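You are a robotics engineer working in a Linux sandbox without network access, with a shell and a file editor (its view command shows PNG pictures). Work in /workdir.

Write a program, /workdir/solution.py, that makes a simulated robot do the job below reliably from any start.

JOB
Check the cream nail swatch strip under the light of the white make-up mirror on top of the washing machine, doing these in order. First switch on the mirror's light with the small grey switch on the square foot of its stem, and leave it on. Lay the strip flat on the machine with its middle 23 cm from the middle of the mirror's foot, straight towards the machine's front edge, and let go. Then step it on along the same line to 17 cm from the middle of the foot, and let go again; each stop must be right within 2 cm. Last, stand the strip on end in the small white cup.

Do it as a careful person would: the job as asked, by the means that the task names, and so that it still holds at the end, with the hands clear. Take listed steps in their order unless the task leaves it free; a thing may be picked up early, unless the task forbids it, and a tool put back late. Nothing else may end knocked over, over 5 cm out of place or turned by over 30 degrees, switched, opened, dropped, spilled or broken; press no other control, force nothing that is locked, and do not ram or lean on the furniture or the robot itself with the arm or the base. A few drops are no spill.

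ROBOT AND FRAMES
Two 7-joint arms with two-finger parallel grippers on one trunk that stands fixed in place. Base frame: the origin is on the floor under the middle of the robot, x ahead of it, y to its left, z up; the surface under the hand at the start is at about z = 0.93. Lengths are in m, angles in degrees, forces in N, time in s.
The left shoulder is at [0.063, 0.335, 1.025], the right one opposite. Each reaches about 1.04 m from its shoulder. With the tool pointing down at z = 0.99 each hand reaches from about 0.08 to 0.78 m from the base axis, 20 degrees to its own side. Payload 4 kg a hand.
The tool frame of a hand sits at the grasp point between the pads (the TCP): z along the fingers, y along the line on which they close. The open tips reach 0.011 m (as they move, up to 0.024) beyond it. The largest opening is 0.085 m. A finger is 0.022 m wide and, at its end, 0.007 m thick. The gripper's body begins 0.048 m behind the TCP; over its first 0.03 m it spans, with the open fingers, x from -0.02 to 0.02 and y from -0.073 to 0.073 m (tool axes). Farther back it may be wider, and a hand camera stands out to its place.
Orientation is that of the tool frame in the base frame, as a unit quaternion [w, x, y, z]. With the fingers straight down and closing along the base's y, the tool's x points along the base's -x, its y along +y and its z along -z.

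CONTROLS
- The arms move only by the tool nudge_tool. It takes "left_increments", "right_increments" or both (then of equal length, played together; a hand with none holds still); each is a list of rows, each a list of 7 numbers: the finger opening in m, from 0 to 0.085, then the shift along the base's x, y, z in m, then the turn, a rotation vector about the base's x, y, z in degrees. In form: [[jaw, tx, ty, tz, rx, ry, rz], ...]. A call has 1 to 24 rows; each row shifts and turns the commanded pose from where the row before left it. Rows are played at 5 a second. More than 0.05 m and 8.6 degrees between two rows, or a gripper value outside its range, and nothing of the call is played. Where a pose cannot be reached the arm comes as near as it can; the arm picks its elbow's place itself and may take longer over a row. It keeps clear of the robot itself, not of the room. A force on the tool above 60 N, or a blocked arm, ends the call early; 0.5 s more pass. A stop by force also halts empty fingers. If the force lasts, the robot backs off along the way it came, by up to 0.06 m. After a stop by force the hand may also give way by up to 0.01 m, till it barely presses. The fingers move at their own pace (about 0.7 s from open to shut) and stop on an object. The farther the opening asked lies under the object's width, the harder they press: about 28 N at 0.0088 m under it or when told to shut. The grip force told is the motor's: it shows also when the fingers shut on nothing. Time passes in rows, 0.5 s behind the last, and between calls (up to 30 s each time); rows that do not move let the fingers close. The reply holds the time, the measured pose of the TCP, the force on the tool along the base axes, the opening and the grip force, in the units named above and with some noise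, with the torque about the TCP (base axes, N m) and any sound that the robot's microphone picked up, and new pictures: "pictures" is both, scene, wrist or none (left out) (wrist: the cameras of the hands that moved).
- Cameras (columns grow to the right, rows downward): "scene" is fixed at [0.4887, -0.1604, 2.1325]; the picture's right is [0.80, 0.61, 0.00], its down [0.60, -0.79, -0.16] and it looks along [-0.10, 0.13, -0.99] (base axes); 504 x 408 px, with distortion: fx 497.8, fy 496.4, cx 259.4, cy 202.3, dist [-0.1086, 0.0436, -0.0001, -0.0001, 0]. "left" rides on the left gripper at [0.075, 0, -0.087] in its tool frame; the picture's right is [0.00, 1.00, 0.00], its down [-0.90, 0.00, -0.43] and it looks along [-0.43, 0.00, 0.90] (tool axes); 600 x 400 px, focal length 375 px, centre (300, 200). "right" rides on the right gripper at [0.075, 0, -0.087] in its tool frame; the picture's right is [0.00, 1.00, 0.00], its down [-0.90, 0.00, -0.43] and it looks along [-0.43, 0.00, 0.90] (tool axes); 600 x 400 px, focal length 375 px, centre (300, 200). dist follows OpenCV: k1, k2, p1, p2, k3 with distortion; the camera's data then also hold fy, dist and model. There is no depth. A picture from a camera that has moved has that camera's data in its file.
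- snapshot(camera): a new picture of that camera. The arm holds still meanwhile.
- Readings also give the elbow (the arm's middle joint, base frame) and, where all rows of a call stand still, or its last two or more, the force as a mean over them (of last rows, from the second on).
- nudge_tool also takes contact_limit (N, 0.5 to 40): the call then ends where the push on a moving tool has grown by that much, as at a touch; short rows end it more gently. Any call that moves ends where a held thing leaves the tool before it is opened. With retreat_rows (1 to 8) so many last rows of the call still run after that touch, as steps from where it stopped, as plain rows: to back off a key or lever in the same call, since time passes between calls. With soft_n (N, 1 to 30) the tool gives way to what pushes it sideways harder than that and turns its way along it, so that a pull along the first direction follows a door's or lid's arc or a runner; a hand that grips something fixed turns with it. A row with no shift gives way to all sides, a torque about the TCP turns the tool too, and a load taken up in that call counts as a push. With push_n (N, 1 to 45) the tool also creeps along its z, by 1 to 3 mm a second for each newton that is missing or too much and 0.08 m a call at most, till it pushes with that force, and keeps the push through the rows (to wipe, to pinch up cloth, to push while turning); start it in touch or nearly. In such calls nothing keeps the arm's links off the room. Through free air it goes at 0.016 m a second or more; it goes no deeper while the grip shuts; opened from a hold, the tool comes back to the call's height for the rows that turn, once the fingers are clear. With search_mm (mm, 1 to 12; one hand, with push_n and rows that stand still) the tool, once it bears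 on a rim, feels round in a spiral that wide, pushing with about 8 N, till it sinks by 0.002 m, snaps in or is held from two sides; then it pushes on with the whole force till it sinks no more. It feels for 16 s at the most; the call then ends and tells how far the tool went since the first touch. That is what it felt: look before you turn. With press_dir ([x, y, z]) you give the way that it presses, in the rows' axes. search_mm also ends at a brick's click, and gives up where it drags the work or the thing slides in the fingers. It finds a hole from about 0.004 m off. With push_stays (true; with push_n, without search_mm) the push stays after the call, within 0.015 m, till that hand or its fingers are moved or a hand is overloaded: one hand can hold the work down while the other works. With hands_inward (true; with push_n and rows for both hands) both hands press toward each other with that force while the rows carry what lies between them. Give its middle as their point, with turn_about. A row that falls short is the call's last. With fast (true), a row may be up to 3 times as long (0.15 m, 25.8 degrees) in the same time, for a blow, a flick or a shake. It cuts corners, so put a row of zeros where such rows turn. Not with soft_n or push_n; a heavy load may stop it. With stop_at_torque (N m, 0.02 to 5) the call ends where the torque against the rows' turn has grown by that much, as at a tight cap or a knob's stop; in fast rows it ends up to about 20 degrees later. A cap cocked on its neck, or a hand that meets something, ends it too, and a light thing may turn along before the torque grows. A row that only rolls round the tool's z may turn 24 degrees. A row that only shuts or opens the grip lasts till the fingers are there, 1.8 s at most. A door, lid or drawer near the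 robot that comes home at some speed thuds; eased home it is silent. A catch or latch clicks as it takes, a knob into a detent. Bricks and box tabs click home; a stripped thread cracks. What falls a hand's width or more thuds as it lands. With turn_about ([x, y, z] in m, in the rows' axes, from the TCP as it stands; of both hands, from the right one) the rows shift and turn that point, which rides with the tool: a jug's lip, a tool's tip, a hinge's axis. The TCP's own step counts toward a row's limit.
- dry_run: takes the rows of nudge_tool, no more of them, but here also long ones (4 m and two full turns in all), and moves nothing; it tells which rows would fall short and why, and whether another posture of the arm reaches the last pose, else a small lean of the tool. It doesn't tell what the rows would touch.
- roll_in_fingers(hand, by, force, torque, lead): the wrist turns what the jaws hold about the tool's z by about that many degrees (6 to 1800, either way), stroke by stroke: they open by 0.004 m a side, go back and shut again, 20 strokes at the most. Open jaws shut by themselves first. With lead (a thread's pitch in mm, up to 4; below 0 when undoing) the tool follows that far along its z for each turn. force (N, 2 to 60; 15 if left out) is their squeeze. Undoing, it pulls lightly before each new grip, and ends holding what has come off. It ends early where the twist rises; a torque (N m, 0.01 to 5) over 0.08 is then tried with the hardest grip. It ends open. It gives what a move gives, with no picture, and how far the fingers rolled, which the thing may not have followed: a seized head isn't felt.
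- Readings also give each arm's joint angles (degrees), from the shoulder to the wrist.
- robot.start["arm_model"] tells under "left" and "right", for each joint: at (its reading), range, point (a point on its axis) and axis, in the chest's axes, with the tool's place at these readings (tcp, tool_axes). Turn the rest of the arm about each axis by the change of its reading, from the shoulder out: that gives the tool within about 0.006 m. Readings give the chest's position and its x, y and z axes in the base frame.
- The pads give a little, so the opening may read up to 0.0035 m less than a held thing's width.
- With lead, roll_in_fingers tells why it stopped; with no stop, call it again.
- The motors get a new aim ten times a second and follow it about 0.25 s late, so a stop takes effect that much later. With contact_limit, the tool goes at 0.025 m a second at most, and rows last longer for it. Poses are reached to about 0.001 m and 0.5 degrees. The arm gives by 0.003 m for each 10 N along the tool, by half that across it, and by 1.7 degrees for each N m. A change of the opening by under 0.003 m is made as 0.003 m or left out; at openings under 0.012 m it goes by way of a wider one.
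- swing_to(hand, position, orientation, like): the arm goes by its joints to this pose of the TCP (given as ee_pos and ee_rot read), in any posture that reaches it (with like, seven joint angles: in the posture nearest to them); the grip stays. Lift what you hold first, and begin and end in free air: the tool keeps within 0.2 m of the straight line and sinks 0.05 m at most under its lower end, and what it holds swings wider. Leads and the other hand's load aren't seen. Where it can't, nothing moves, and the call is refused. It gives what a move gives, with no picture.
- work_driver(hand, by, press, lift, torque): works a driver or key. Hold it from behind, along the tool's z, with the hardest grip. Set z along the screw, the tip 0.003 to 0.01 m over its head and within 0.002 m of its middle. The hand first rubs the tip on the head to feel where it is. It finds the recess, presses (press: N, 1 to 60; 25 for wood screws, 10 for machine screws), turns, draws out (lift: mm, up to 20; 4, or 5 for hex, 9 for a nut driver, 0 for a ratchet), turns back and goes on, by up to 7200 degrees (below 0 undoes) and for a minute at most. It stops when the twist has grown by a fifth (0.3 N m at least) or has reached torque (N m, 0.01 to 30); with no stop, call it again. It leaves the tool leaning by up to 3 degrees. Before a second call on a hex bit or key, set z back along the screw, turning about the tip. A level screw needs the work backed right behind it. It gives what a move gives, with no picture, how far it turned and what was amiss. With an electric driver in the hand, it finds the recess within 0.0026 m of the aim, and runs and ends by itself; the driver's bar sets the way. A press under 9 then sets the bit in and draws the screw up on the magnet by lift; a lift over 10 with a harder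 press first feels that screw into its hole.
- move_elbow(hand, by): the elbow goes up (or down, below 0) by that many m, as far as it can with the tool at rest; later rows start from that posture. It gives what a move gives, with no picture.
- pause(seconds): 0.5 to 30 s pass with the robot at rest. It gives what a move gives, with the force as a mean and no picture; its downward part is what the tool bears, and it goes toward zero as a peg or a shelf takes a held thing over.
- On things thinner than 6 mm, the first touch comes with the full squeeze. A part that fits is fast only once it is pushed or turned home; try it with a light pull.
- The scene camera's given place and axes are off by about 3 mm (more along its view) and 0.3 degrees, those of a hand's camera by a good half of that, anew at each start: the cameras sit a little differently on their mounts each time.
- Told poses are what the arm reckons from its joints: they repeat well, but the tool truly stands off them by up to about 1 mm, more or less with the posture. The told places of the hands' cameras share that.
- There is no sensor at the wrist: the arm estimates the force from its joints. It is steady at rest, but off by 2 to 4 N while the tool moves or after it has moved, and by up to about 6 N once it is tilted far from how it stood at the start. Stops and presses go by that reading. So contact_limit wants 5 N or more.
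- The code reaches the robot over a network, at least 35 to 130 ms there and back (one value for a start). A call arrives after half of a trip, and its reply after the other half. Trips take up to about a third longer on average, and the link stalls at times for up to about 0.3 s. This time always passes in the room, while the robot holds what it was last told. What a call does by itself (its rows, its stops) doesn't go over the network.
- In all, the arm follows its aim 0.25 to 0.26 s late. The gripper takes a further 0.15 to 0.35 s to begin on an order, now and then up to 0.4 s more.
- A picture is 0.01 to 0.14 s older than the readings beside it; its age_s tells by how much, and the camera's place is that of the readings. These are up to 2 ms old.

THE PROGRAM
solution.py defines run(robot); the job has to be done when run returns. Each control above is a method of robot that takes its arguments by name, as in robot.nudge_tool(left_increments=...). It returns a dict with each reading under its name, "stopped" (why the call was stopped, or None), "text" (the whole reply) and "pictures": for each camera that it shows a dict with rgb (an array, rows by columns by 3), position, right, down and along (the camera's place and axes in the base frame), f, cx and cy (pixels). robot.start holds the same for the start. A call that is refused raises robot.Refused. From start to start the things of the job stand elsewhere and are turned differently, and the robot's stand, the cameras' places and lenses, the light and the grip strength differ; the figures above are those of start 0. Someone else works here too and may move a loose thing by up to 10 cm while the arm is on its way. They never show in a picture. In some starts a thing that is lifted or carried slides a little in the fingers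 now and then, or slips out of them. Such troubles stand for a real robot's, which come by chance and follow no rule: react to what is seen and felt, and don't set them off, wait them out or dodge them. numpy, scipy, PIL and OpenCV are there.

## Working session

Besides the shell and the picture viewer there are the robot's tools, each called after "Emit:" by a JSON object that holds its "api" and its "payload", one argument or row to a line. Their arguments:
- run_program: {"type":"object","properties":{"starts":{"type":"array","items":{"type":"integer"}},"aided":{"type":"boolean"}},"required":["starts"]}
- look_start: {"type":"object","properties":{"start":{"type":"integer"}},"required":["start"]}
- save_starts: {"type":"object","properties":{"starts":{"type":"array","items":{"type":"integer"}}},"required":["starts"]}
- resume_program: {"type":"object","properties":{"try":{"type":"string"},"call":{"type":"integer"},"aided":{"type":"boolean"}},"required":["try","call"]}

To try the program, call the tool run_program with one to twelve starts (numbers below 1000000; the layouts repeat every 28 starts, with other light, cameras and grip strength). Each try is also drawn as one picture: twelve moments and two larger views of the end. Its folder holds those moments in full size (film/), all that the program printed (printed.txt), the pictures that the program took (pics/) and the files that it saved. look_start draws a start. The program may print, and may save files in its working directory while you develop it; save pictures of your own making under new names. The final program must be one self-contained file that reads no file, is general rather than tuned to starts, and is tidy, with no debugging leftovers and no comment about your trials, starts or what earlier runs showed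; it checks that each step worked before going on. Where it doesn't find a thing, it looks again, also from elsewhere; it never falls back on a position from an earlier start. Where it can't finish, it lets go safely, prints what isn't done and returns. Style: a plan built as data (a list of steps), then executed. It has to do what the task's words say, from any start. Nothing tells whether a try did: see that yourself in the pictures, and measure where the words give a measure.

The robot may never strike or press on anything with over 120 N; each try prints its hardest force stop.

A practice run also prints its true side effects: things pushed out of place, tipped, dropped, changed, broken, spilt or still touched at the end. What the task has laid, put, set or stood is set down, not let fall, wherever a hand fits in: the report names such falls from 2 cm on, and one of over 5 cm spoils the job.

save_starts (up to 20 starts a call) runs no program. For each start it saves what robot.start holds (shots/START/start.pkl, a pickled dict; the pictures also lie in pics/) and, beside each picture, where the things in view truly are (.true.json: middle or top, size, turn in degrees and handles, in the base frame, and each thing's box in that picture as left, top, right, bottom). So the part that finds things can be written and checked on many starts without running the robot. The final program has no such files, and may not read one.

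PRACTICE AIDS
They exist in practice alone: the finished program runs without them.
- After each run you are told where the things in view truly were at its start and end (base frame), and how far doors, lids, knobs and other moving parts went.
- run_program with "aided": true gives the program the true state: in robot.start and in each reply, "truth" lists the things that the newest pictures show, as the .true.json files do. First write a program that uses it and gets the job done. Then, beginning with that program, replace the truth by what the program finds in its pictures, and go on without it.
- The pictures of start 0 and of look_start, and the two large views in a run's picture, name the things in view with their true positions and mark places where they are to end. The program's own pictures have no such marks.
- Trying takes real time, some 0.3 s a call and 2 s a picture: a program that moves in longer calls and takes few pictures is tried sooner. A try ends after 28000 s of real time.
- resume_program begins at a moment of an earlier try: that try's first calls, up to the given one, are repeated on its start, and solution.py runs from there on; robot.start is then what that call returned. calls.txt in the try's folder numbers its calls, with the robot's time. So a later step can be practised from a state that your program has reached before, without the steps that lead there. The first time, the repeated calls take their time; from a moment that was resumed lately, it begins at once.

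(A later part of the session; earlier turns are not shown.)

```bash
cd /workdir; cat src/1_base.py src/2*.py
```

```text
"""Check a nail swatch strip under a make-up mirror's light, then stand it in a cup.

The job is the list of steps in PLAN. Things are found by fitting outlines of
their shapes to the pictures, and a move is first tried on a model of the arm
and of what stands around it. Lengths are in m and angles in radians.

A place is (x, y, yaw) on the machine's top. A stance is a tool pose given as
(x, y, z, azimuth, lean, roll): the fingers lean from straight down towards the
azimuth, and with no roll the hand's camera is on that side, too.
"""
import contextlib
import copy
import itertools
from collections import namedtuple

import cv2
import numpy as np
from scipy import fft, ndimage
from scipy.spatial.transform import Rotation

HANDS = ("left", "right")
UP = np.array([0.0, 0.0, 1.0])
TOP = 0.93                                  # height of the machine's top
STRIP = np.array([0.100, 0.030, 0.014])     # length, width, thickness
CUP_HEIGHT, CUP_RADIUS, CUP_FLOOR = 0.075, 0.030, 0.008
# In the mirror's frame: origin under the foot, y towards the stem.
FOOT_MIDDLE = np.array([0.0, -0.004, 0.0])
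ROCKER_ON_END = np.array([0.037, -0.023, 0.032])
HEAD_CENTRE = np.array([0.0, 0.025, 0.200])
WIDE, AROUND_STRIP, SHUT = 0.085, 0.046, 0.0    # finger openings
LIFT = 0.03                                 # how high the strip is carried
POSE_SCALE = np.array([1, 1, 1, 0.3, 0.3, 0.3])     # weighs shifts against turns


class Setback(Exception):
    """Something didn't go as planned; the step may be tried again."""


# ---------------------------------------------------------------- geometry

def frame(position=(0, 0, 0), axes=np.eye(3)):
    """Rigid transform(s) as 4 x 4 matrices."""
    position, axes = np.asarray(position, float), np.asarray(axes, float)
    shape = np.broadcast_shapes(position.shape[:-1], axes.shape[:-2])
    pose = np.zeros(shape + (4, 4))
    pose[..., :3, :3], pose[..., :3, 3], pose[..., 3, 3] = axes, position, 1
    return pose


def columns(*values):
    return np.stack(np.broadcast_arrays(*values), -1).astype(float)


def grid(*axes):
    return np.array(list(itertools.product(*axes)), float)


def turn(order, *angles):
    """Rotation matrices from intrinsic Euler angles."""
    angles = columns(*angles)
    matrices = Rotation.from_euler(order, angles.reshape(-1, len(order))).as_matrix()
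    return matrices.reshape(angles.shape[:-1] + (3, 3))


def standing(place):
    """The frame(s) of place(s) on the machine's top."""
    x, y, yaw = np.moveaxis(np.asarray(place, float), -1, 0)
    return frame(columns(x, y, TOP), turn("Z", yaw))


def tool_pose(stance):
    azimuth, lean, roll = np.moveaxis(stance[..., 3:], -1, 0)
    return frame(stance[..., :3], turn("ZYZ", azimuth, np.pi - lean, np.pi + roll))


def stance_near(pose, stance):
    """Of the stances that give a pose, the one nearest to a given stance."""
    fingers = pose[:3, 2]
    azimuth = stance[3] + wrapped(np.arctan2(fingers[1], fingers[0]) - stance[3], np.pi)
    lean = np.arctan2(fingers[:2] @ heading(azimuth), -fingers[2])
    rest = turn("ZY", azimuth, np.pi - lean).T @ pose[:3, :3]
    roll = stance[5] + wrapped(np.arctan2(-rest[1, 0], -rest[0, 0]) - stance[5])
    return np.r_[pose[:3, 3], azimuth, lean, roll]


def carried(pose, points):
    """Points (m, 3) given in a frame or in n frames, in the base frame."""
    return points @ np.swapaxes(pose[..., :3, :3], -1, -2) + pose[..., None, :3, 3]


def difference(start, goal):
    """Shifts and rotation vectors (n, 6) that lead from n poses to n others."""
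    spin = goal[:, :3, :3] @ np.swapaxes(start[:, :3, :3], 1, 2)
    return np.c_[goal[:, :3, 3] - start[:, :3, 3], Rotation.from_matrix(spin).as_rotvec()]


def heading(yaw):
    return columns(np.cos(yaw), np.sin(yaw))


def wrapped(angle, period=2 * np.pi):
    return (angle + period / 2) % period - period / 2


def apart(a, b):
    return float(np.hypot(a[0] - b[0], a[1] - b[1]))


# -------------------------------------------------------------- perception

class View:
    """A picture as log brightness, yellowness and redness, with its camera."""

    def __init__(self, picture):
        self.camera = picture
        self.eye = np.asarray(picture["position"], float)
        self.axes = np.array([picture[k] for k in ("right", "down", "along")], float)
        rgb = cv2.GaussianBlur(np.asarray(picture["rgb"], np.float32), (0, 0), 0.7)
        red, green, blue = np.moveaxis(np.log(rgb + 6), -1, 0)
        self.light = (red + green + blue) / 3
        self.yellow = (red + green) / 2 - blue
        self.red = red - green
        self.clear = np.ones(self.light.shape, np.float32)

    def project(self, points):
        camera = self.camera
        x, y, depth = np.moveaxis((points - self.eye) @ self.axes.T, -1, 0)
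        ahead = np.maximum(depth, 1e-3)
        x, y = x / ahead, y / ahead
        if "dist" in camera:
            k1, k2, p1, p2, k3 = camera["dist"]
            r = np.minimum(x * x + y * y, 1.0)
            gain = 1 + r * (k1 + r * (k2 + r * k3))
            x, y = (x * gain + 2 * p1 * x * y + p2 * (r + 2 * x * x),
                    y * gain + 2 * p2 * x * y + p1 * (r + 2 * y * y))
        return (camera["cx"] + camera["f"] * x - 0.5,
                camera["cy"] + camera.get("fy", camera["f"]) * y - 0.5, depth)

    def sample(self, points, *layers):
        """The layers' values at the points, then whether the points can be seen."""
        u, v = (np.float32(np.clip(a, -9, 9999)).reshape(-1, a.shape[-1])
                for a in self.project(points)[:2])
        values = [cv2.remap(layer, u, v, cv2.INTER_LINEAR, borderMode=cv2.BORDER_REPLICATE)
                  for layer in layers]
        values.append(cv2.remap(self.clear, u, v, cv2.INTER_LINEAR) > 0.99)
        return [a.reshape(points.shape[:-1]) for a in values]

    def colour(self, pose, points):
        """Median light, yellowness and redness at a frame's points in sight, or NaN."""
        *layers, seen = self.sample(carried(pose, points), self.light, self.yellow, self.red)
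        if seen.sum() < 5:
            return np.full(3, np.nan)
        return np.array([np.median(layer[seen]) for layer in layers])

    def hide_spheres(self, centres, radii):
        for u, v, depth, radius in zip(*self.project(centres), radii):
            if depth > radius + 0.01 and abs(u) + abs(v) < 3000:
                size = self.camera["f"] * radius / depth
                cv2.circle(self.clear, (round(u), round(v)), int(size + 1), 0, -1)

    def hide_hull(self, points):
        u, v, depth = self.project(points)
        corners = np.clip(np.c_[u, v][depth > 0.01], -5000, 5000)
        if len(corners) > 2:
            cv2.fillConvexPoly(self.clear, cv2.convexHull(np.int32(corners)), 0)

    def without(self, points):
        """A copy in which the hull of these points is hidden."""
        view = copy.copy(self)
        view.clear = self.clear.copy()
        view.hide_hull(points)
        return view


def outline(corners, height, weight=1.0, tint=0.0, closed=True, near_side=False, spacing=0.004):
    """Points along a level path that has its lighter side on the left.

    A row holds a point, the way to the lighter side, a weight, whether the point
    only shows to a camera on its darker side, and how much yellow counts as light.
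    """
    corners = np.array(corners, float)
    rows = []
    for a, b in zip(corners, np.roll(corners, -1, 0) if closed else corners[1:]):
        length = np.linalg.norm(b - a)
        count = max(1, round(length / spacing))
        along = (b - a) / length
        rows += [[*(a + (b - a) * (k + 0.5) / count), height, -along[1], along[0], 0,
                  weight * length / count, near_side, tint] for k in range(count)]
    return np.array(rows)


def rectangle(x0, x1, y0, y1):
    return [(x0, y0), (x1, y0), (x1, y1), (x0, y1)]


def square(place, reach):
    """The bounds (x0, x1, y0, y1) round a place."""
    return np.repeat(place[:2], 2) + reach * np.array([-1, 1, -1, 1])


def circle(radius, count=32):
    return radius * heading(np.arange(count) * 2 * np.pi / count)


def ring(radius, height):
    return columns(*circle(radius).T, height)


def patch(x0, x1, y0, y1, height):
    return grid(np.linspace(x0, x1, 7), np.linspace(y0, y1, 5), [height])


def head_rim(radius, y):
    """A circle round the mirror head's middle, in the mirror's frame."""
    x, z = circle(radius, 48).T
    return HEAD_CENTRE + columns(x, y, z)


HEAD = np.vstack([head_rim(0.097, -0.012), head_rim(0.097, 0.012)])
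LID = patch(-0.05, -0.01, -0.05, -0.025, 0.027)     # of the battery box in the mirror's foot


def looks_cream(view, pose):
    """The strip's face is yellower than its label, or a little yellower than the top."""
    face = view.colour(pose, patch(-0.005, 0.042, -0.008, 0.008, STRIP[2]))
    label = view.colour(pose, patch(-0.04, -0.02, -0.008, 0.008, STRIP[2]))
    beside = grid(np.linspace(-0.005, 0.042, 7), (-0.038, -0.03, 0.03, 0.038), [0])
    light, yellow, _ = face - view.colour(pose, beside)
    return 0.06 < face[1] - label[1] < 0.25 or (0.025 < yellow < 0.09 and abs(light) < 0.25)


def looks_cream_on_side(view, pose):
    """The strip's upturned side is a little yellower than the top."""
    side = view.colour(pose, patch(-0.04, 0.04, -0.002, 0.002, STRIP[1]))
    beside = view.colour(pose, grid(np.linspace(-0.04, 0.04, 7), (-0.045, -0.038, 0.038, 0.045), [0]))
    return 0.005 < side[1] - beside[1] < 0.12


def looks_like_mirror(view, pose):
    """The rocker is a grey spot on the white foot."""
    rocker = view.colour(pose, ring(0.004, 0.029) + (0.037, -0.034, 0))
    around = view.colour(pose, ring(0.021, 0.022) + (0.037, -0.034, 0))
    lid = view.colour(pose, LID)
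    return 0.15 < around[0] - rocker[0] and 0.22 < lid[0] - rocker[0] < 1.3 and lid[1] < 0.35


def looks_like_cup(view, pose):
    """A grey inside within a light rim."""
    inside, rim = (view.colour(pose, ring(radius, CUP_HEIGHT)) for radius in (0.016, 0.029))
    return 0.08 < rim[0] - inside[0] < 1.6 and rim[0] > 4.3 and inside[2] < 0.15


def looks_red(view, pose):
    return view.colour(pose, ring(0.008, 0.018))[2] > 0.4


def looks_white(view, pose):
    return view.colour(pose, patch(0.03, 0.3, -0.28, 0.28, 0))[1] < 0.35


# edges: outline rows; yaws: the turns to try; cell: how finely to search; least: the
# lowest fits believed, of the whole outline and of its weakest side; test: a colour
# check, which isn't needed where the weakest side fits better than sure; screen: corners
# of a part of the thing that may hide its outline; wary: how much better the outline has
# to fit for the share of it that is hidden.
Shape = namedtuple("Shape", "edges yaws cell least test sure screen wary", defaults=(1.0, None, 0.0))

SHAPES = {
    "machine": Shape(outline([(0.4, 0.325), (0, 0.325), (0, -0.325), (0.4, -0.325)], 0.0,
                             closed=False, spacing=0.01),
                     np.radians(np.arange(-30, 31, 1.5)), 0.005, (0.4, 0.1), looks_white),
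    "mirror": Shape(np.vstack([
        outline(rectangle(0.030, 0.046, -0.048, -0.020)[::-1], 0.029, 2.5),
        outline([(-0.062, -0.057), (-0.040, -0.057), (-0.040, -0.065), (-0.020, -0.065),
                 (-0.020, -0.057), (0.001, -0.057), (0.001, -0.013), (-0.062, -0.013)], 0.027),
        outline([(0.005, -0.057), (0.069, -0.057), (0.069, -0.011), (0.005, -0.011)], 0.019, 0.6,
                closed=False),
        outline(rectangle(-0.070, 0.069, -0.007, 0.056), 0.019, 0.6),
    ]), np.radians(np.arange(-180, 180, 5)), 0.002, (0.44, 0.0), looks_like_mirror, 0.58, HEAD, 0.33),
    "pot": Shape(outline(circle(0.022)[::-1], 0.018), np.zeros(1), 0.002, (0.4, 0.0), looks_red),
    "cup": Shape(outline(circle(0.0266)[::-1], CUP_HEIGHT), np.zeros(1), 0.002,
                 (0.67, 0.35), looks_like_cup),
    "strip": Shape(np.vstack([
        outline(rectangle(-0.049, 0.049, -0.015, 0.015), 0.012, tint=3),
        outline(rectangle(-0.049, 0.049, -0.015, 0.015), 0.0, 0.5, tint=3, near_side=True),
        outline(rectangle(-0.0445, -0.0145, -0.012, 0.012), 0.015, 0.8, tint=-3),
    ]), np.radians(np.arange(-180, 180, 5)), 0.002, (0.46, -0.15), looks_cream, 0.58, wary=0.2),
}
STRIP_ON_SIDE = Shape(outline(rectangle(-0.0485, 0.0485, -0.006, 0.006), 0.0295, tint=3),
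                      np.radians(np.arange(-90, 90, 5)), 0.002, (0.56, 0.38), looks_cream_on_side, wary=0.4)

Sighting = namedtuple("Sighting", "shape place fit weakest seen")


def edge_scores(view, edges, poses, reach):
    """For each pose and outline point: how well it lies on an edge (to 1), its weight,
    and whether it is in sight."""
    points = carried(poses, edges[:, :3])
    across = edges[:, 3:6] @ np.swapaxes(poses[:, :3, :3], 1, 2)
    light, yellow, seen = view.sample(np.array([points + reach * across, points - reach * across]),
                                      view.light, view.yellow)
    sight = points - view.eye
    facing = (sight * across).sum(-1) > 0.1 * np.linalg.norm(sight, axis=-1)
    weight = edges[:, 6] * (facing | (edges[:, 7] == 0))
    step = np.subtract(*(light + edges[:, 8] * yellow))
    return step / (0.06 + np.abs(step)), weight / weight.sum(1, keepdims=True), seen.all(0)


def settle(view, shape, guess):
    """Climb from a guessed place to the one where the outline fits best."""
    guess = np.array(guess, float)
    if shape.screen is not None:
        view = view.without(carried(standing(guess), shape.screen))
    pixel = np.linalg.norm(standing(guess)[:3, 3] - view.eye) / view.camera["f"]
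    spin = shape.cell / np.abs(shape.edges[:, :2]).max() if len(shape.yaws) > 1 else 0
    moves = grid(*[(0, -s, s) if s else (0,) for s in (shape.cell, shape.cell, spin)])
    for scale in (1.0, 0.5, 0.25, 0.1):
        reach = max(1.3 * pixel, shape.cell * scale, 0.001)
        for _ in range(8):
            nearby = guess + scale * moves
            score, weight, seen = edge_scores(view, shape.edges, standing(nearby), reach)
            fit = (score * weight * seen).sum(1) / np.maximum((weight * seen).sum(1), 0.6)
            best = np.argmax(fit)
            guess = nearby[best]
            if best == 0:
                break
    score, weight, seen = score[best], weight[best], seen[best]
    side = np.rint(np.arctan2(shape.edges[:, 4], shape.edges[:, 3]) * 2 / np.pi) % 4
    sides = [np.average(score[seen], weights=(weight * (side == k))[seen]) for k in range(4)
             if weight[seen & (side == k)].sum() > 0.4 * weight[side == k].sum()]
    return Sighting(shape, guess, fit[best], min(sides, default=0.0), weight[seen].sum())


def likely_places(view, shape, bounds, count=10):
    """Places within (x0, x1, y0, y1) where the outline correlates best with the picture."""
    edges = shape.edges[shape.edges[:, 7] == 0]
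    border = np.hypot(edges[:, 0], edges[:, 1]).max() + 0.01
    xs, ys = (np.arange(low - border, high + border, shape.cell) for low, high in bounds.reshape(2, 2))
    level = columns(xs[:, None], ys, TOP + np.median(edges[:, 2]))
    light, yellow, seen = view.sample(level, view.light, view.yellow)
    size = [fft.next_fast_len(n) for n in light.shape]
    fits = np.zeros((len(shape.yaws),) + light.shape, np.float32)
    for tint in np.unique(edges[:, 8]):
        slope = sum(unit * ndimage.gaussian_filter(light + tint * yellow, 1.1, order)
                    for unit, order in ((1, (1, 0)), (1j, (0, 1))))
        slope *= ndimage.binary_erosion(seen, iterations=2) / (0.015 + np.abs(slope))
        spectrum = fft.fft2(slope.astype(np.complex64), size)
        x, y, _, across_x, across_y, _, weight = edges[edges[:, 8] == tint, :7].T
        for fit, spin in zip(fits, np.exp(1j * shape.yaws)):
            spots = np.round((x + 1j * y) * spin / shape.cell)
            kernel = np.zeros(size, np.complex64)
            np.add.at(kernel, (spots.real.astype(int), spots.imag.astype(int)),
                      (across_x + 1j * across_y) * spin * weight)
            fit += fft.ifft2(spectrum * fft.fft2(kernel).conj()).real[:len(xs), :len(ys)]
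    fits *= ((xs >= bounds[0]) & (xs <= bounds[1]))[:, None] & (ys >= bounds[2]) & (ys <= bounds[3])
    peaks = np.argwhere((fits == ndimage.maximum_filter(fits, 9, mode="wrap")) & (fits > 0))
    peaks = peaks[np.argsort(-fits[tuple(peaks.T)])[:count]]
    return [(xs[i], ys[j], shape.yaws[k]) for k, i, j in peaks]


def believable(view, sighting):
    shape, place, fit, weakest, seen = sighting
    return (seen > 0.5 and fit > shape.least[0] + shape.wary * (1 - seen) and weakest > shape.least[1]
            and (weakest > shape.sure or shape.test(view, standing(place))))


def sightings(view, shape, bounds):
    """The believable sightings of a shape within bounds."""
    found = [settle(view, shape, place) for place in likely_places(view, shape, bounds)]
    inside = [s for s in found if ((bounds[::2] < s.place[:2]) & (s.place[:2] < bounds[1::2])).all()]
    return [s for s in inside if believable(view, s)]


def ring_is_lit(view, mirror):
    """Whether the ring on the head's face outshines the foot; None if it isn't in sight."""
    pose = standing(mirror)
    lights = [view.colour(pose, head_rim(radius, -0.008))[0] for radius in (0.075, 0.079, 0.083)]
    lead = np.max(lights) - view.colour(pose, LID)[0]
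    return None if np.isnan(lead) else lead > -0.1


def stands_in_cup(view, cup):
    """Whether the strip's end shows over the cup's opening, yellower than the rim."""
    height = CUP_FLOOR + STRIP[0]
    cup = settle(view, SHAPES["cup"], cup)
    rim = view.colour(standing(cup.place), ring(0.029, CUP_HEIGHT))

    def is_cream(view, pose):
        light, yellow, _ = view.colour(pose, patch(-0.01, 0.01, -0.003, 0.003, height)) - rim
        return light > -0.15 and 0 < yellow < 0.2

    end = Shape(outline(rectangle(-0.015, 0.015, -0.007, 0.007), height, tint=3),
                np.radians(np.arange(-90, 90, 15)), 0.002, (0.66, 0.45), is_cream, wary=0.5)
    return cup.fit > 0.4 and bool(sightings(view, end, square(cup.place, 0.026)))


# Corners of what hides other things from a camera; by the machine it is the wall cabinet.
HULLS = {"machine": [grid((0.39, 0.7), np.linspace(-1, 1, 21), (0.52, 0.67))],
         "strip": [grid((-0.053, 0.053), (-0.017, 0.017), (-0.003, 0.017))],
         "mirror": [HEAD, grid((-0.066, 0.066), (-0.055, 0.053), (0.0, 0.026))]}
```

```bash
cd /workdir; ls src; cat src/3*.py src/4*.py
```

```text
1_base.py
2_see.py
3_arm.py
4_plan.py
5_job.py
# ---------------------------------------------------------- the arm's model

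def tip_reach(opening):
    """How far the finger tips stand beyond the TCP; they swing on links."""
    return np.sqrt(0.0571 ** 2 - (opening / 2 - 0.005) ** 2) - 0.032


def hand_spheres(opening):
    """Spheres (x, y, z, radius) in the tool frame that cover fingers, hand and wrist."""
    tip, half = tip_reach(opening), opening / 2
    knuckle = np.array([0, 0.056 + 0.14 * half, -0.06 - 0.55 * half, 0.013])
    side = [(x, half + 0.0035, tip - back, 0.004)
            for x in (-0.0075, 0, 0.0075) for back in np.linspace(0.0035, 0.035, 5)]
    side += [(x, half + 0.007, tip - back, 0.007)
             for x in (-0.004, 0.004) for back in (0.014, 0.024, 0.034)]
    side += [(x, half + 0.011, tip - 0.046, 0.011) for x in (-0.008, 0.008)]
    side += list(np.linspace((0, half + 0.024, tip - 0.048, 0.013), knuckle, 4))
    side += [(0, half + 0.006, tip - 0.06, 0.02), (0, 0.014, -0.072, 0.024)]
    side += [(-0.047, 0.01, z, 0.017) for z in (-0.084, -0.108)] + [(0.055, 0.03, -0.158, 0.024)]
    middle = [(0, 0, z, 0.042) for z in np.arange(-0.11, -0.3, -0.03)]
    middle += [(0.08, 0, -0.097, 0.022), (0.056, 0, -0.115, 0.014), (0.06, 0, -0.158, 0.024)]
    return np.vstack([side, np.multiply(side, (1, -1, 1, 1)), middle])


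STRIP_SPHERES = grid(np.linspace(-0.045, 0.045, 7), (-0.01, 0.01), [0.006], [0.006])
# The frame of a strip that lies on its side, in that of its place.
ON_SIDE = frame((0, STRIP[2] / 2, STRIP[1] / 2), turn("X", np.pi / 2))


class Arm:
    """One arm's kinematics. Its methods take n postures (n, 7) at once."""

    def __init__(self, start, hand):
        model = start["arm_model"][hand]
        chest = frame(start["chest position"], np.transpose(start["chest axes"]))
        self.rest = np.radians(model["at"])
        self.limits = np.radians(model["range"])
        self.points = carried(chest, np.array(model["point"]))
        self.axes = np.array(model["axis"]) @ chest[:3, :3].T
        self.axes /= np.linalg.norm(self.axes, axis=1, keepdims=True)
        tool_axes = Rotation.from_matrix(np.transpose(model["tool_axes"])).as_matrix()
        self.tool = chest @ frame(model["tcp"], tool_axes)

    def forward(self, postures):
        """The tool's poses, then a point on and the direction of each joint's axis."""
        axes, origin, points, directions = np.eye(3), np.zeros((len(postures), 3)), [], []
        for point, axis, angle in zip(self.points, self.axes, (postures - self.rest).T):
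            cross, angle = np.cross(np.eye(3), axis), angle[:, None, None]
            points.append(axes @ point + origin)
            axes = axes @ (np.eye(3) + np.sin(angle) * cross + (1 - np.cos(angle)) * (cross @ cross))
            directions.append(axes @ axis)
            origin = points[-1] - axes @ point
        return frame(origin, axes) @ self.tool, np.stack(points, 1), np.stack(directions, 1)

    def follow(self, postures, goals):
        """The postures that reach nearby poses with the least motion, and what they miss by."""
        for _ in range(3):
            tools, points, axes = self.forward(postures)
            miss = POSE_SCALE * difference(tools, goals)
            effect = POSE_SCALE * np.dstack([np.cross(axes, tools[:, None, :3, 3] - points), axes])
            damped = np.swapaxes(effect, 1, 2) @ effect + 1e-4 * np.eye(6)
            postures = postures + (effect @ np.linalg.solve(damped, miss[..., None]))[..., 0]
        return postures, np.linalg.norm(miss, axis=1)

    def spheres(self, postures, opening, held=None):
        """Centres (n, m, 3) and radii (m) of spheres on the arm and on a strip held so."""
        tools, points, _ = self.forward(postures)
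        hand = hand_spheres(opening)
        centres = [carried(tools, hand[:, :3])]
        centres += [np.linspace(points[:, a], points[:, a + 2], 7, axis=1)[:, 1:] for a in (1, 3)]
        radii = [hand[:, 3], np.full(12, 0.06)]
        if held is not None:
            centres.append(carried(tools @ held, STRIP_SPHERES[:, :3]))
            radii.append(STRIP_SPHERES[:, 3])
        return np.concatenate(centres, 1), np.concatenate(radii)


# ---------------------------------------------------------------- planning

# A box in a thing's frame whose upright edges may be rounded, and the gaps to it
# that a move needs and that it would like.
Solid = namedtuple("Solid", "pose half rounding need wish")


def block(x0, x1, y0, y1, z0, z1, need, wish):
    low, high = np.array([x0, y0, z0]), np.array([x1, y1, z1])
    return Solid(frame((low + high) / 2), (high - low) / 2, 0.0, need, wish)


def drum(pose, radius, half_height, need, wish):
    return Solid(pose, np.array([radius, radius, half_height]), radius, need, wish)


# The machine's frame has its origin at the middle of the top's front edge, x to the back.
SOLIDS = {
    "machine": [block(-0.04, 0.7, -1.0, 0.33, -1.0, -0.002, 0.0, 0.001),
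                block(0.33, 0.7, -1.0, 1.0, 0.52, 1.2, 0.015, 0.05),      # wall cabinet
                block(0.64, 0.8, -1.0, 1.0, 0.0, 0.6, 0.0, 0.03),         # wall
                block(-1.0, 0.7, 0.68, 1.0, -1.0, 1.2, 0.01, 0.06)],      # heater and side wall
    "mirror": [block(-0.069, 0.069, -0.058, 0.056, 0.0, 0.027, 0.001, 0.006),
               block(-0.040, -0.020, -0.066, -0.05, 0.0, 0.027, 0.001, 0.006),
               drum(frame((0, 0.025, 0.07)), 0.008, 0.05, 0.005, 0.02),
               drum(frame(HEAD_CENTRE, turn("X", np.pi / 2)), 0.107, 0.012, 0.008, 0.04)],
    "cup": [drum(frame(UP * CUP_HEIGHT / 2), CUP_RADIUS, CUP_HEIGHT / 2, 0.005, 0.03)],
    "pot": [drum(frame(UP * 0.009), 0.022, 0.009, 0.002, 0.015)],
}
POLE = drum(frame((-0.03, 0, 1.3)), 0.05, 0.5, 0.03, 0.08)

# A stretch of a route: where it ends, the fingers' opening, the frame of a held strip
# in the tool's, whether it may bend, and the thing that it is meant to enter.
Leg = namedtuple("Leg", "goal opening held bends enters", defaults=(None, False, None))
BENDS = np.array([(0, 0, 0), (-0.05, 0, 0), (0, 0.05, 0), (0, -0.05, 0), (0, 0, 0.06), (0, 0, 0.12),
                  (-0.1, 0, 0.05), (-0.2, 0, 0.05), (0, 0.12, 0.03), (0, -0.12, 0.03)])


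def gaps(solid, centres, radii):
    """The gap between a solid and the nearest of each row of spheres."""
    local = (centres - np.float32(solid.pose[:3, 3])) @ np.float32(solid.pose[:3, :3])
    beyond = np.abs(local) - np.float32(solid.half - [solid.rounding, solid.rounding, 0])
    x, y, z = np.moveaxis(np.maximum(beyond, 0), -1, 0)
    side = np.maximum(np.sqrt(x * x + y * y) - np.float32(solid.rounding), 0)
    return (np.sqrt(side * side + z * z) - np.float32(radii)).min(-1)


def crowding(gap, need, wish):
    """A cost that is 0 from the gap wished for on, and endless under the one needed."""
    return np.where(gap < need, np.inf, np.maximum((wish - gap) / (wish - need), 0) ** 2)


def path(start, goal, bend, shift, spin):
    """Stances from start to goal in steps of that size at most, bulging by bend."""
    change = np.abs(goal - start)
    count = max(np.max(np.linalg.norm(change[..., :3], axis=-1)
                       + 4 * np.linalg.norm(bend, axis=-1)) / shift,
                np.max(np.hypot(change[..., 3] + change[..., 5], change[..., 4])) / spin)
    share = np.linspace(0, 1, int(count) + 2).reshape((-1,) + (1,) * np.ndim(goal))
    stances = start + share * (goal - start)
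    stances[..., :3] += 4 * share * (1 - share) * bend
    return stances


def try_leg(arm, solids, postures, starts, leg):
    """For n ways to go a leg: the costs, the postures at the end and the best bends."""
    bends = BENDS if leg.bends else BENDS[:1]
    ways = np.repeat(np.arange(len(postures)), len(bends))
    bends = np.tile(bends, (len(postures), 1))
    held = None if leg.held is None else leg.held[ways]
    solids = [solid for name, solid in solids if name != leg.enters]
    posture, cost = postures[ways], 2 * np.linalg.norm(bends, axis=1)
    spaces, slacks = [], []
    for pose in tool_pose(path(starts[ways], leg.goal[ways], bends, 0.05, 0.2)):
        previous, (posture, miss) = posture, arm.follow(posture, pose)
        stride = np.abs(posture - previous).max(1)
        cost += np.where(miss < 0.003, 0.1 * stride + 5 * np.maximum(stride - 0.25, 0), np.inf)
        centres, radii = arm.spheres(posture, leg.opening, held)
        centres = np.float32(centres)
        spaces.append([gaps(solid, centres, radii) for solid in solids])
        slacks.append(np.minimum(posture - arm.limits[:, 0], arm.limits[:, 1] - posture).min(1))
    # A leg that begins in a tight spot may leave it.
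    for solid, gap in zip(solids, np.moveaxis(spaces, 1, 0)):
        cost += crowding(gap[1:].min(0), np.minimum(solid.need, gap[0] - 0.001), solid.wish)
    cost += crowding(np.min(slacks[1:], 0), np.minimum(0.06, slacks[0] - 0.01), 0.4)
    best = np.arange(0, len(ways), len(ways) // len(postures))
    best = best + cost.reshape(len(postures), -1).argmin(1)
    return cost[best], posture[best], bends[best]


def try_route(arm, solids, posture, stance, legs, costs):
    """Add to the costs of n options what their legs cost from this posture and stance."""
    costs = costs.copy()
    postures, stances = np.tile(posture, (len(costs), 1)), np.tile(stance, (len(costs), 1))
    for leg in legs:
        live = np.flatnonzero(np.isfinite(costs))
        if not len(live):
            break
        # Options that have been alike so far are tried once.
        _, unlike, copies = np.unique(np.c_[postures, leg.goal][live].round(5), axis=0,
                                      return_index=True, return_inverse=True)
        tried = live[unlike]
        part = leg._replace(goal=leg.goal[tried], held=None if leg.held is None else leg.held[tried])
        cost, ends, _ = try_leg(arm, solids, postures[tried], stances[tried], part)
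        costs[live] += cost[copies.ravel()]
        postures[live], stances = ends[copies.ravel()], leg.goal
    return costs


def tips_at(point, azimuth, lean, opening):
    """The stance(s) with the lowest edge of the finger tips at a point."""
    stance = columns(*np.moveaxis(point, -1, 0), azimuth, lean, 0)
    edge = columns(-0.011 * np.sign(lean), 0, tip_reach(opening))
    stance[..., :3] -= (tool_pose(stance)[..., :3, :3] @ edge[..., None])[..., 0]
    return stance


def moved(stance, up=0.0, back=0.0, aside=0.0):
    """The stance(s) raised, drawn back along the fingers and shifted along their closing line."""
    axes = tool_pose(stance)[..., :3, :3]
    stance = stance.copy()
    stance[..., :3] += up * UP + (axes @ columns(0, aside, -back)[..., None])[..., 0]
    return stance


def hover(stance):
    """From where the hand's camera sees the place of a stance well."""
    return moved(stance, up=0.04, back=0.075)


def pinch(place, azimuth, lean, along, aside):
    """The stances that pinch a strip lying at a place, that far off its middle,
    and the pinched strip's frame in the tool's."""
    azimuth = azimuth + wrapped(place[2], np.pi)
    spot = place[:2] + along[:, None] * heading(azimuth)
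    stance = tips_at(columns(*spot.T, TOP + 0.0015), azimuth, lean, STRIP[1])
    held = np.linalg.inv(tool_pose(stance)) @ standing(columns(*place[:2], azimuth))
    return moved(stance, aside=aside), held


def roomy_places(places, count=5):
    """Places for the strip that lie clear of the other things and not far off, the best first."""
    others = [places[name] for name in ("mirror", "cup", "pot") if name in places]

    def merit(spot):
        return min(0.18, *(apart(spot, other) for other in others)) - 0.1 * apart(spot, places["strip"])

    spots = grid((0.12, 0.19, 0.26), np.linspace(-0.2, 0.2, 5), [0])
    spots = sorted(carried(standing(places["machine"]), spots), key=merit, reverse=True)
    return [np.r_[spot[:2], places["machine"][2]] for spot in spots[:count]]


def upright_in(cup, held, azimuth, roll):
    """The stances at which a held strip stands on the cup's floor."""
    lean = np.pi / 2 - np.arctan2(held[..., 2, 0], held[..., 0, 0])
    stance = columns(cup[0], cup[1], TOP + CUP_FLOOR, azimuth, lean, roll)
    lower_end = carried(tool_pose(stance) @ held, STRIP[None] * [0.5, 0, 0.5])[:, 0]
    stance[:, :3] += stance[:, :3] - lower_end
    return stance


# A route turns the known places and n options into legs. Its first leg ends where
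# the hand's camera sees the thing to be worked on.

def press_route(places, options):
    azimuth, lean = options.T
    spot = carried(standing(places["mirror"]), ROCKER_ON_END[None])[0]
    touch = tips_at(spot, azimuth, lean, SHUT)
    return [Leg(hover(touch), WIDE, bends=True), Leg(moved(touch, 0.008), SHUT), Leg(touch, SHUT)]


def pick_route(places, options):
    take, held = pinch(places["strip"], *options.T[:4])
    return [Leg(hover(take), WIDE, bends=True), Leg(moved(take, LIFT), AROUND_STRIP),
            Leg(take, AROUND_STRIP), Leg(moved(take, LIFT), STRIP[1], held)]


def lay_route(places, options):
    _, lean, along, _, azimuth = options.T
    put, held = pinch(places["stop"], azimuth, lean, along, 0.0)
    return pick_route(places, options) + [
        Leg(moved(put, LIFT), STRIP[1], held, bends=True), Leg(put, AROUND_STRIP),
        Leg(moved(put, LIFT), AROUND_STRIP), Leg(hover(put), WIDE)]


def insert_route(places, options, held):
    azimuth, roll, aside = options.T[-3:]
    held = np.broadcast_to(held, (len(options), 4, 4))
    behind = places["cup"][:2] - 0.06 * heading(azimuth)
    watch = columns(*behind.T, TOP + CUP_HEIGHT + 0.115, azimuth, np.radians(42), roll)
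    put = upright_in(places["cup"], held, azimuth, roll)
    return [Leg(moved(watch, aside=aside), STRIP[1], held, bends=True),
            Leg(moved(put, CUP_HEIGHT + 0.008), STRIP[1], held),
            Leg(put, AROUND_STRIP, enters="cup"), Leg(hover(put), WIDE, enters="cup")]


def cup_route(places, options):
    pick = pick_route(places, options)
    return pick + insert_route(places, options, pick[-1].held)


def options_of(*choices):
    """All combinations of (value, cost) choices, as rows of values and their summed costs."""
    values = grid(*[[value for value, _ in choice] for choice in choices])
    return values, grid(*[[cost for _, cost in choice] for choice in choices]).sum(1)


def angles(degrees, best=0.0, cost=0.0):
    """Choices of an angle that cost so much for each degree off the best one."""
    return [(np.radians(value), cost * abs(value - best)) for value in degrees]


HALF_TURNS = angles((0, -180, 180), 0, 0.001)
OFF_CENTRE = [(0, 0), (-0.004, 0.6), (0.004, 0.6)]      # makes room for one of the fingers
INSERT_CHOICES = (angles(range(-120, 121, 20)), angles((-180, 180)), [(-0.06, 0), (0.06, 0)])
PRESS_OPTIONS = options_of(angles(range(-150, 151, 15), 45, 0.002),
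                           angles((20, 30, 40, 50, 60), 35, 0.005))
LAY_OPTIONS = options_of(HALF_TURNS, angles((-15, 0, 15, 30, 45), 22, 0.003),
                         [(0, 0), (-0.02, 0.2), (0.02, 0.2), (-0.035, 0.8), (0.035, 0.8)],
                         OFF_CENTRE, HALF_TURNS + angles((-90, -45, 45, 90), 0, 0.04))
CUP_OPTIONS = options_of(HALF_TURNS, angles((30, 40, 48), 48, 0.04), [(-0.039, 0)], [(0, 0)],
                         *INSERT_CHOICES)
INSERT_OPTIONS = options_of(*INSERT_CHOICES)
```

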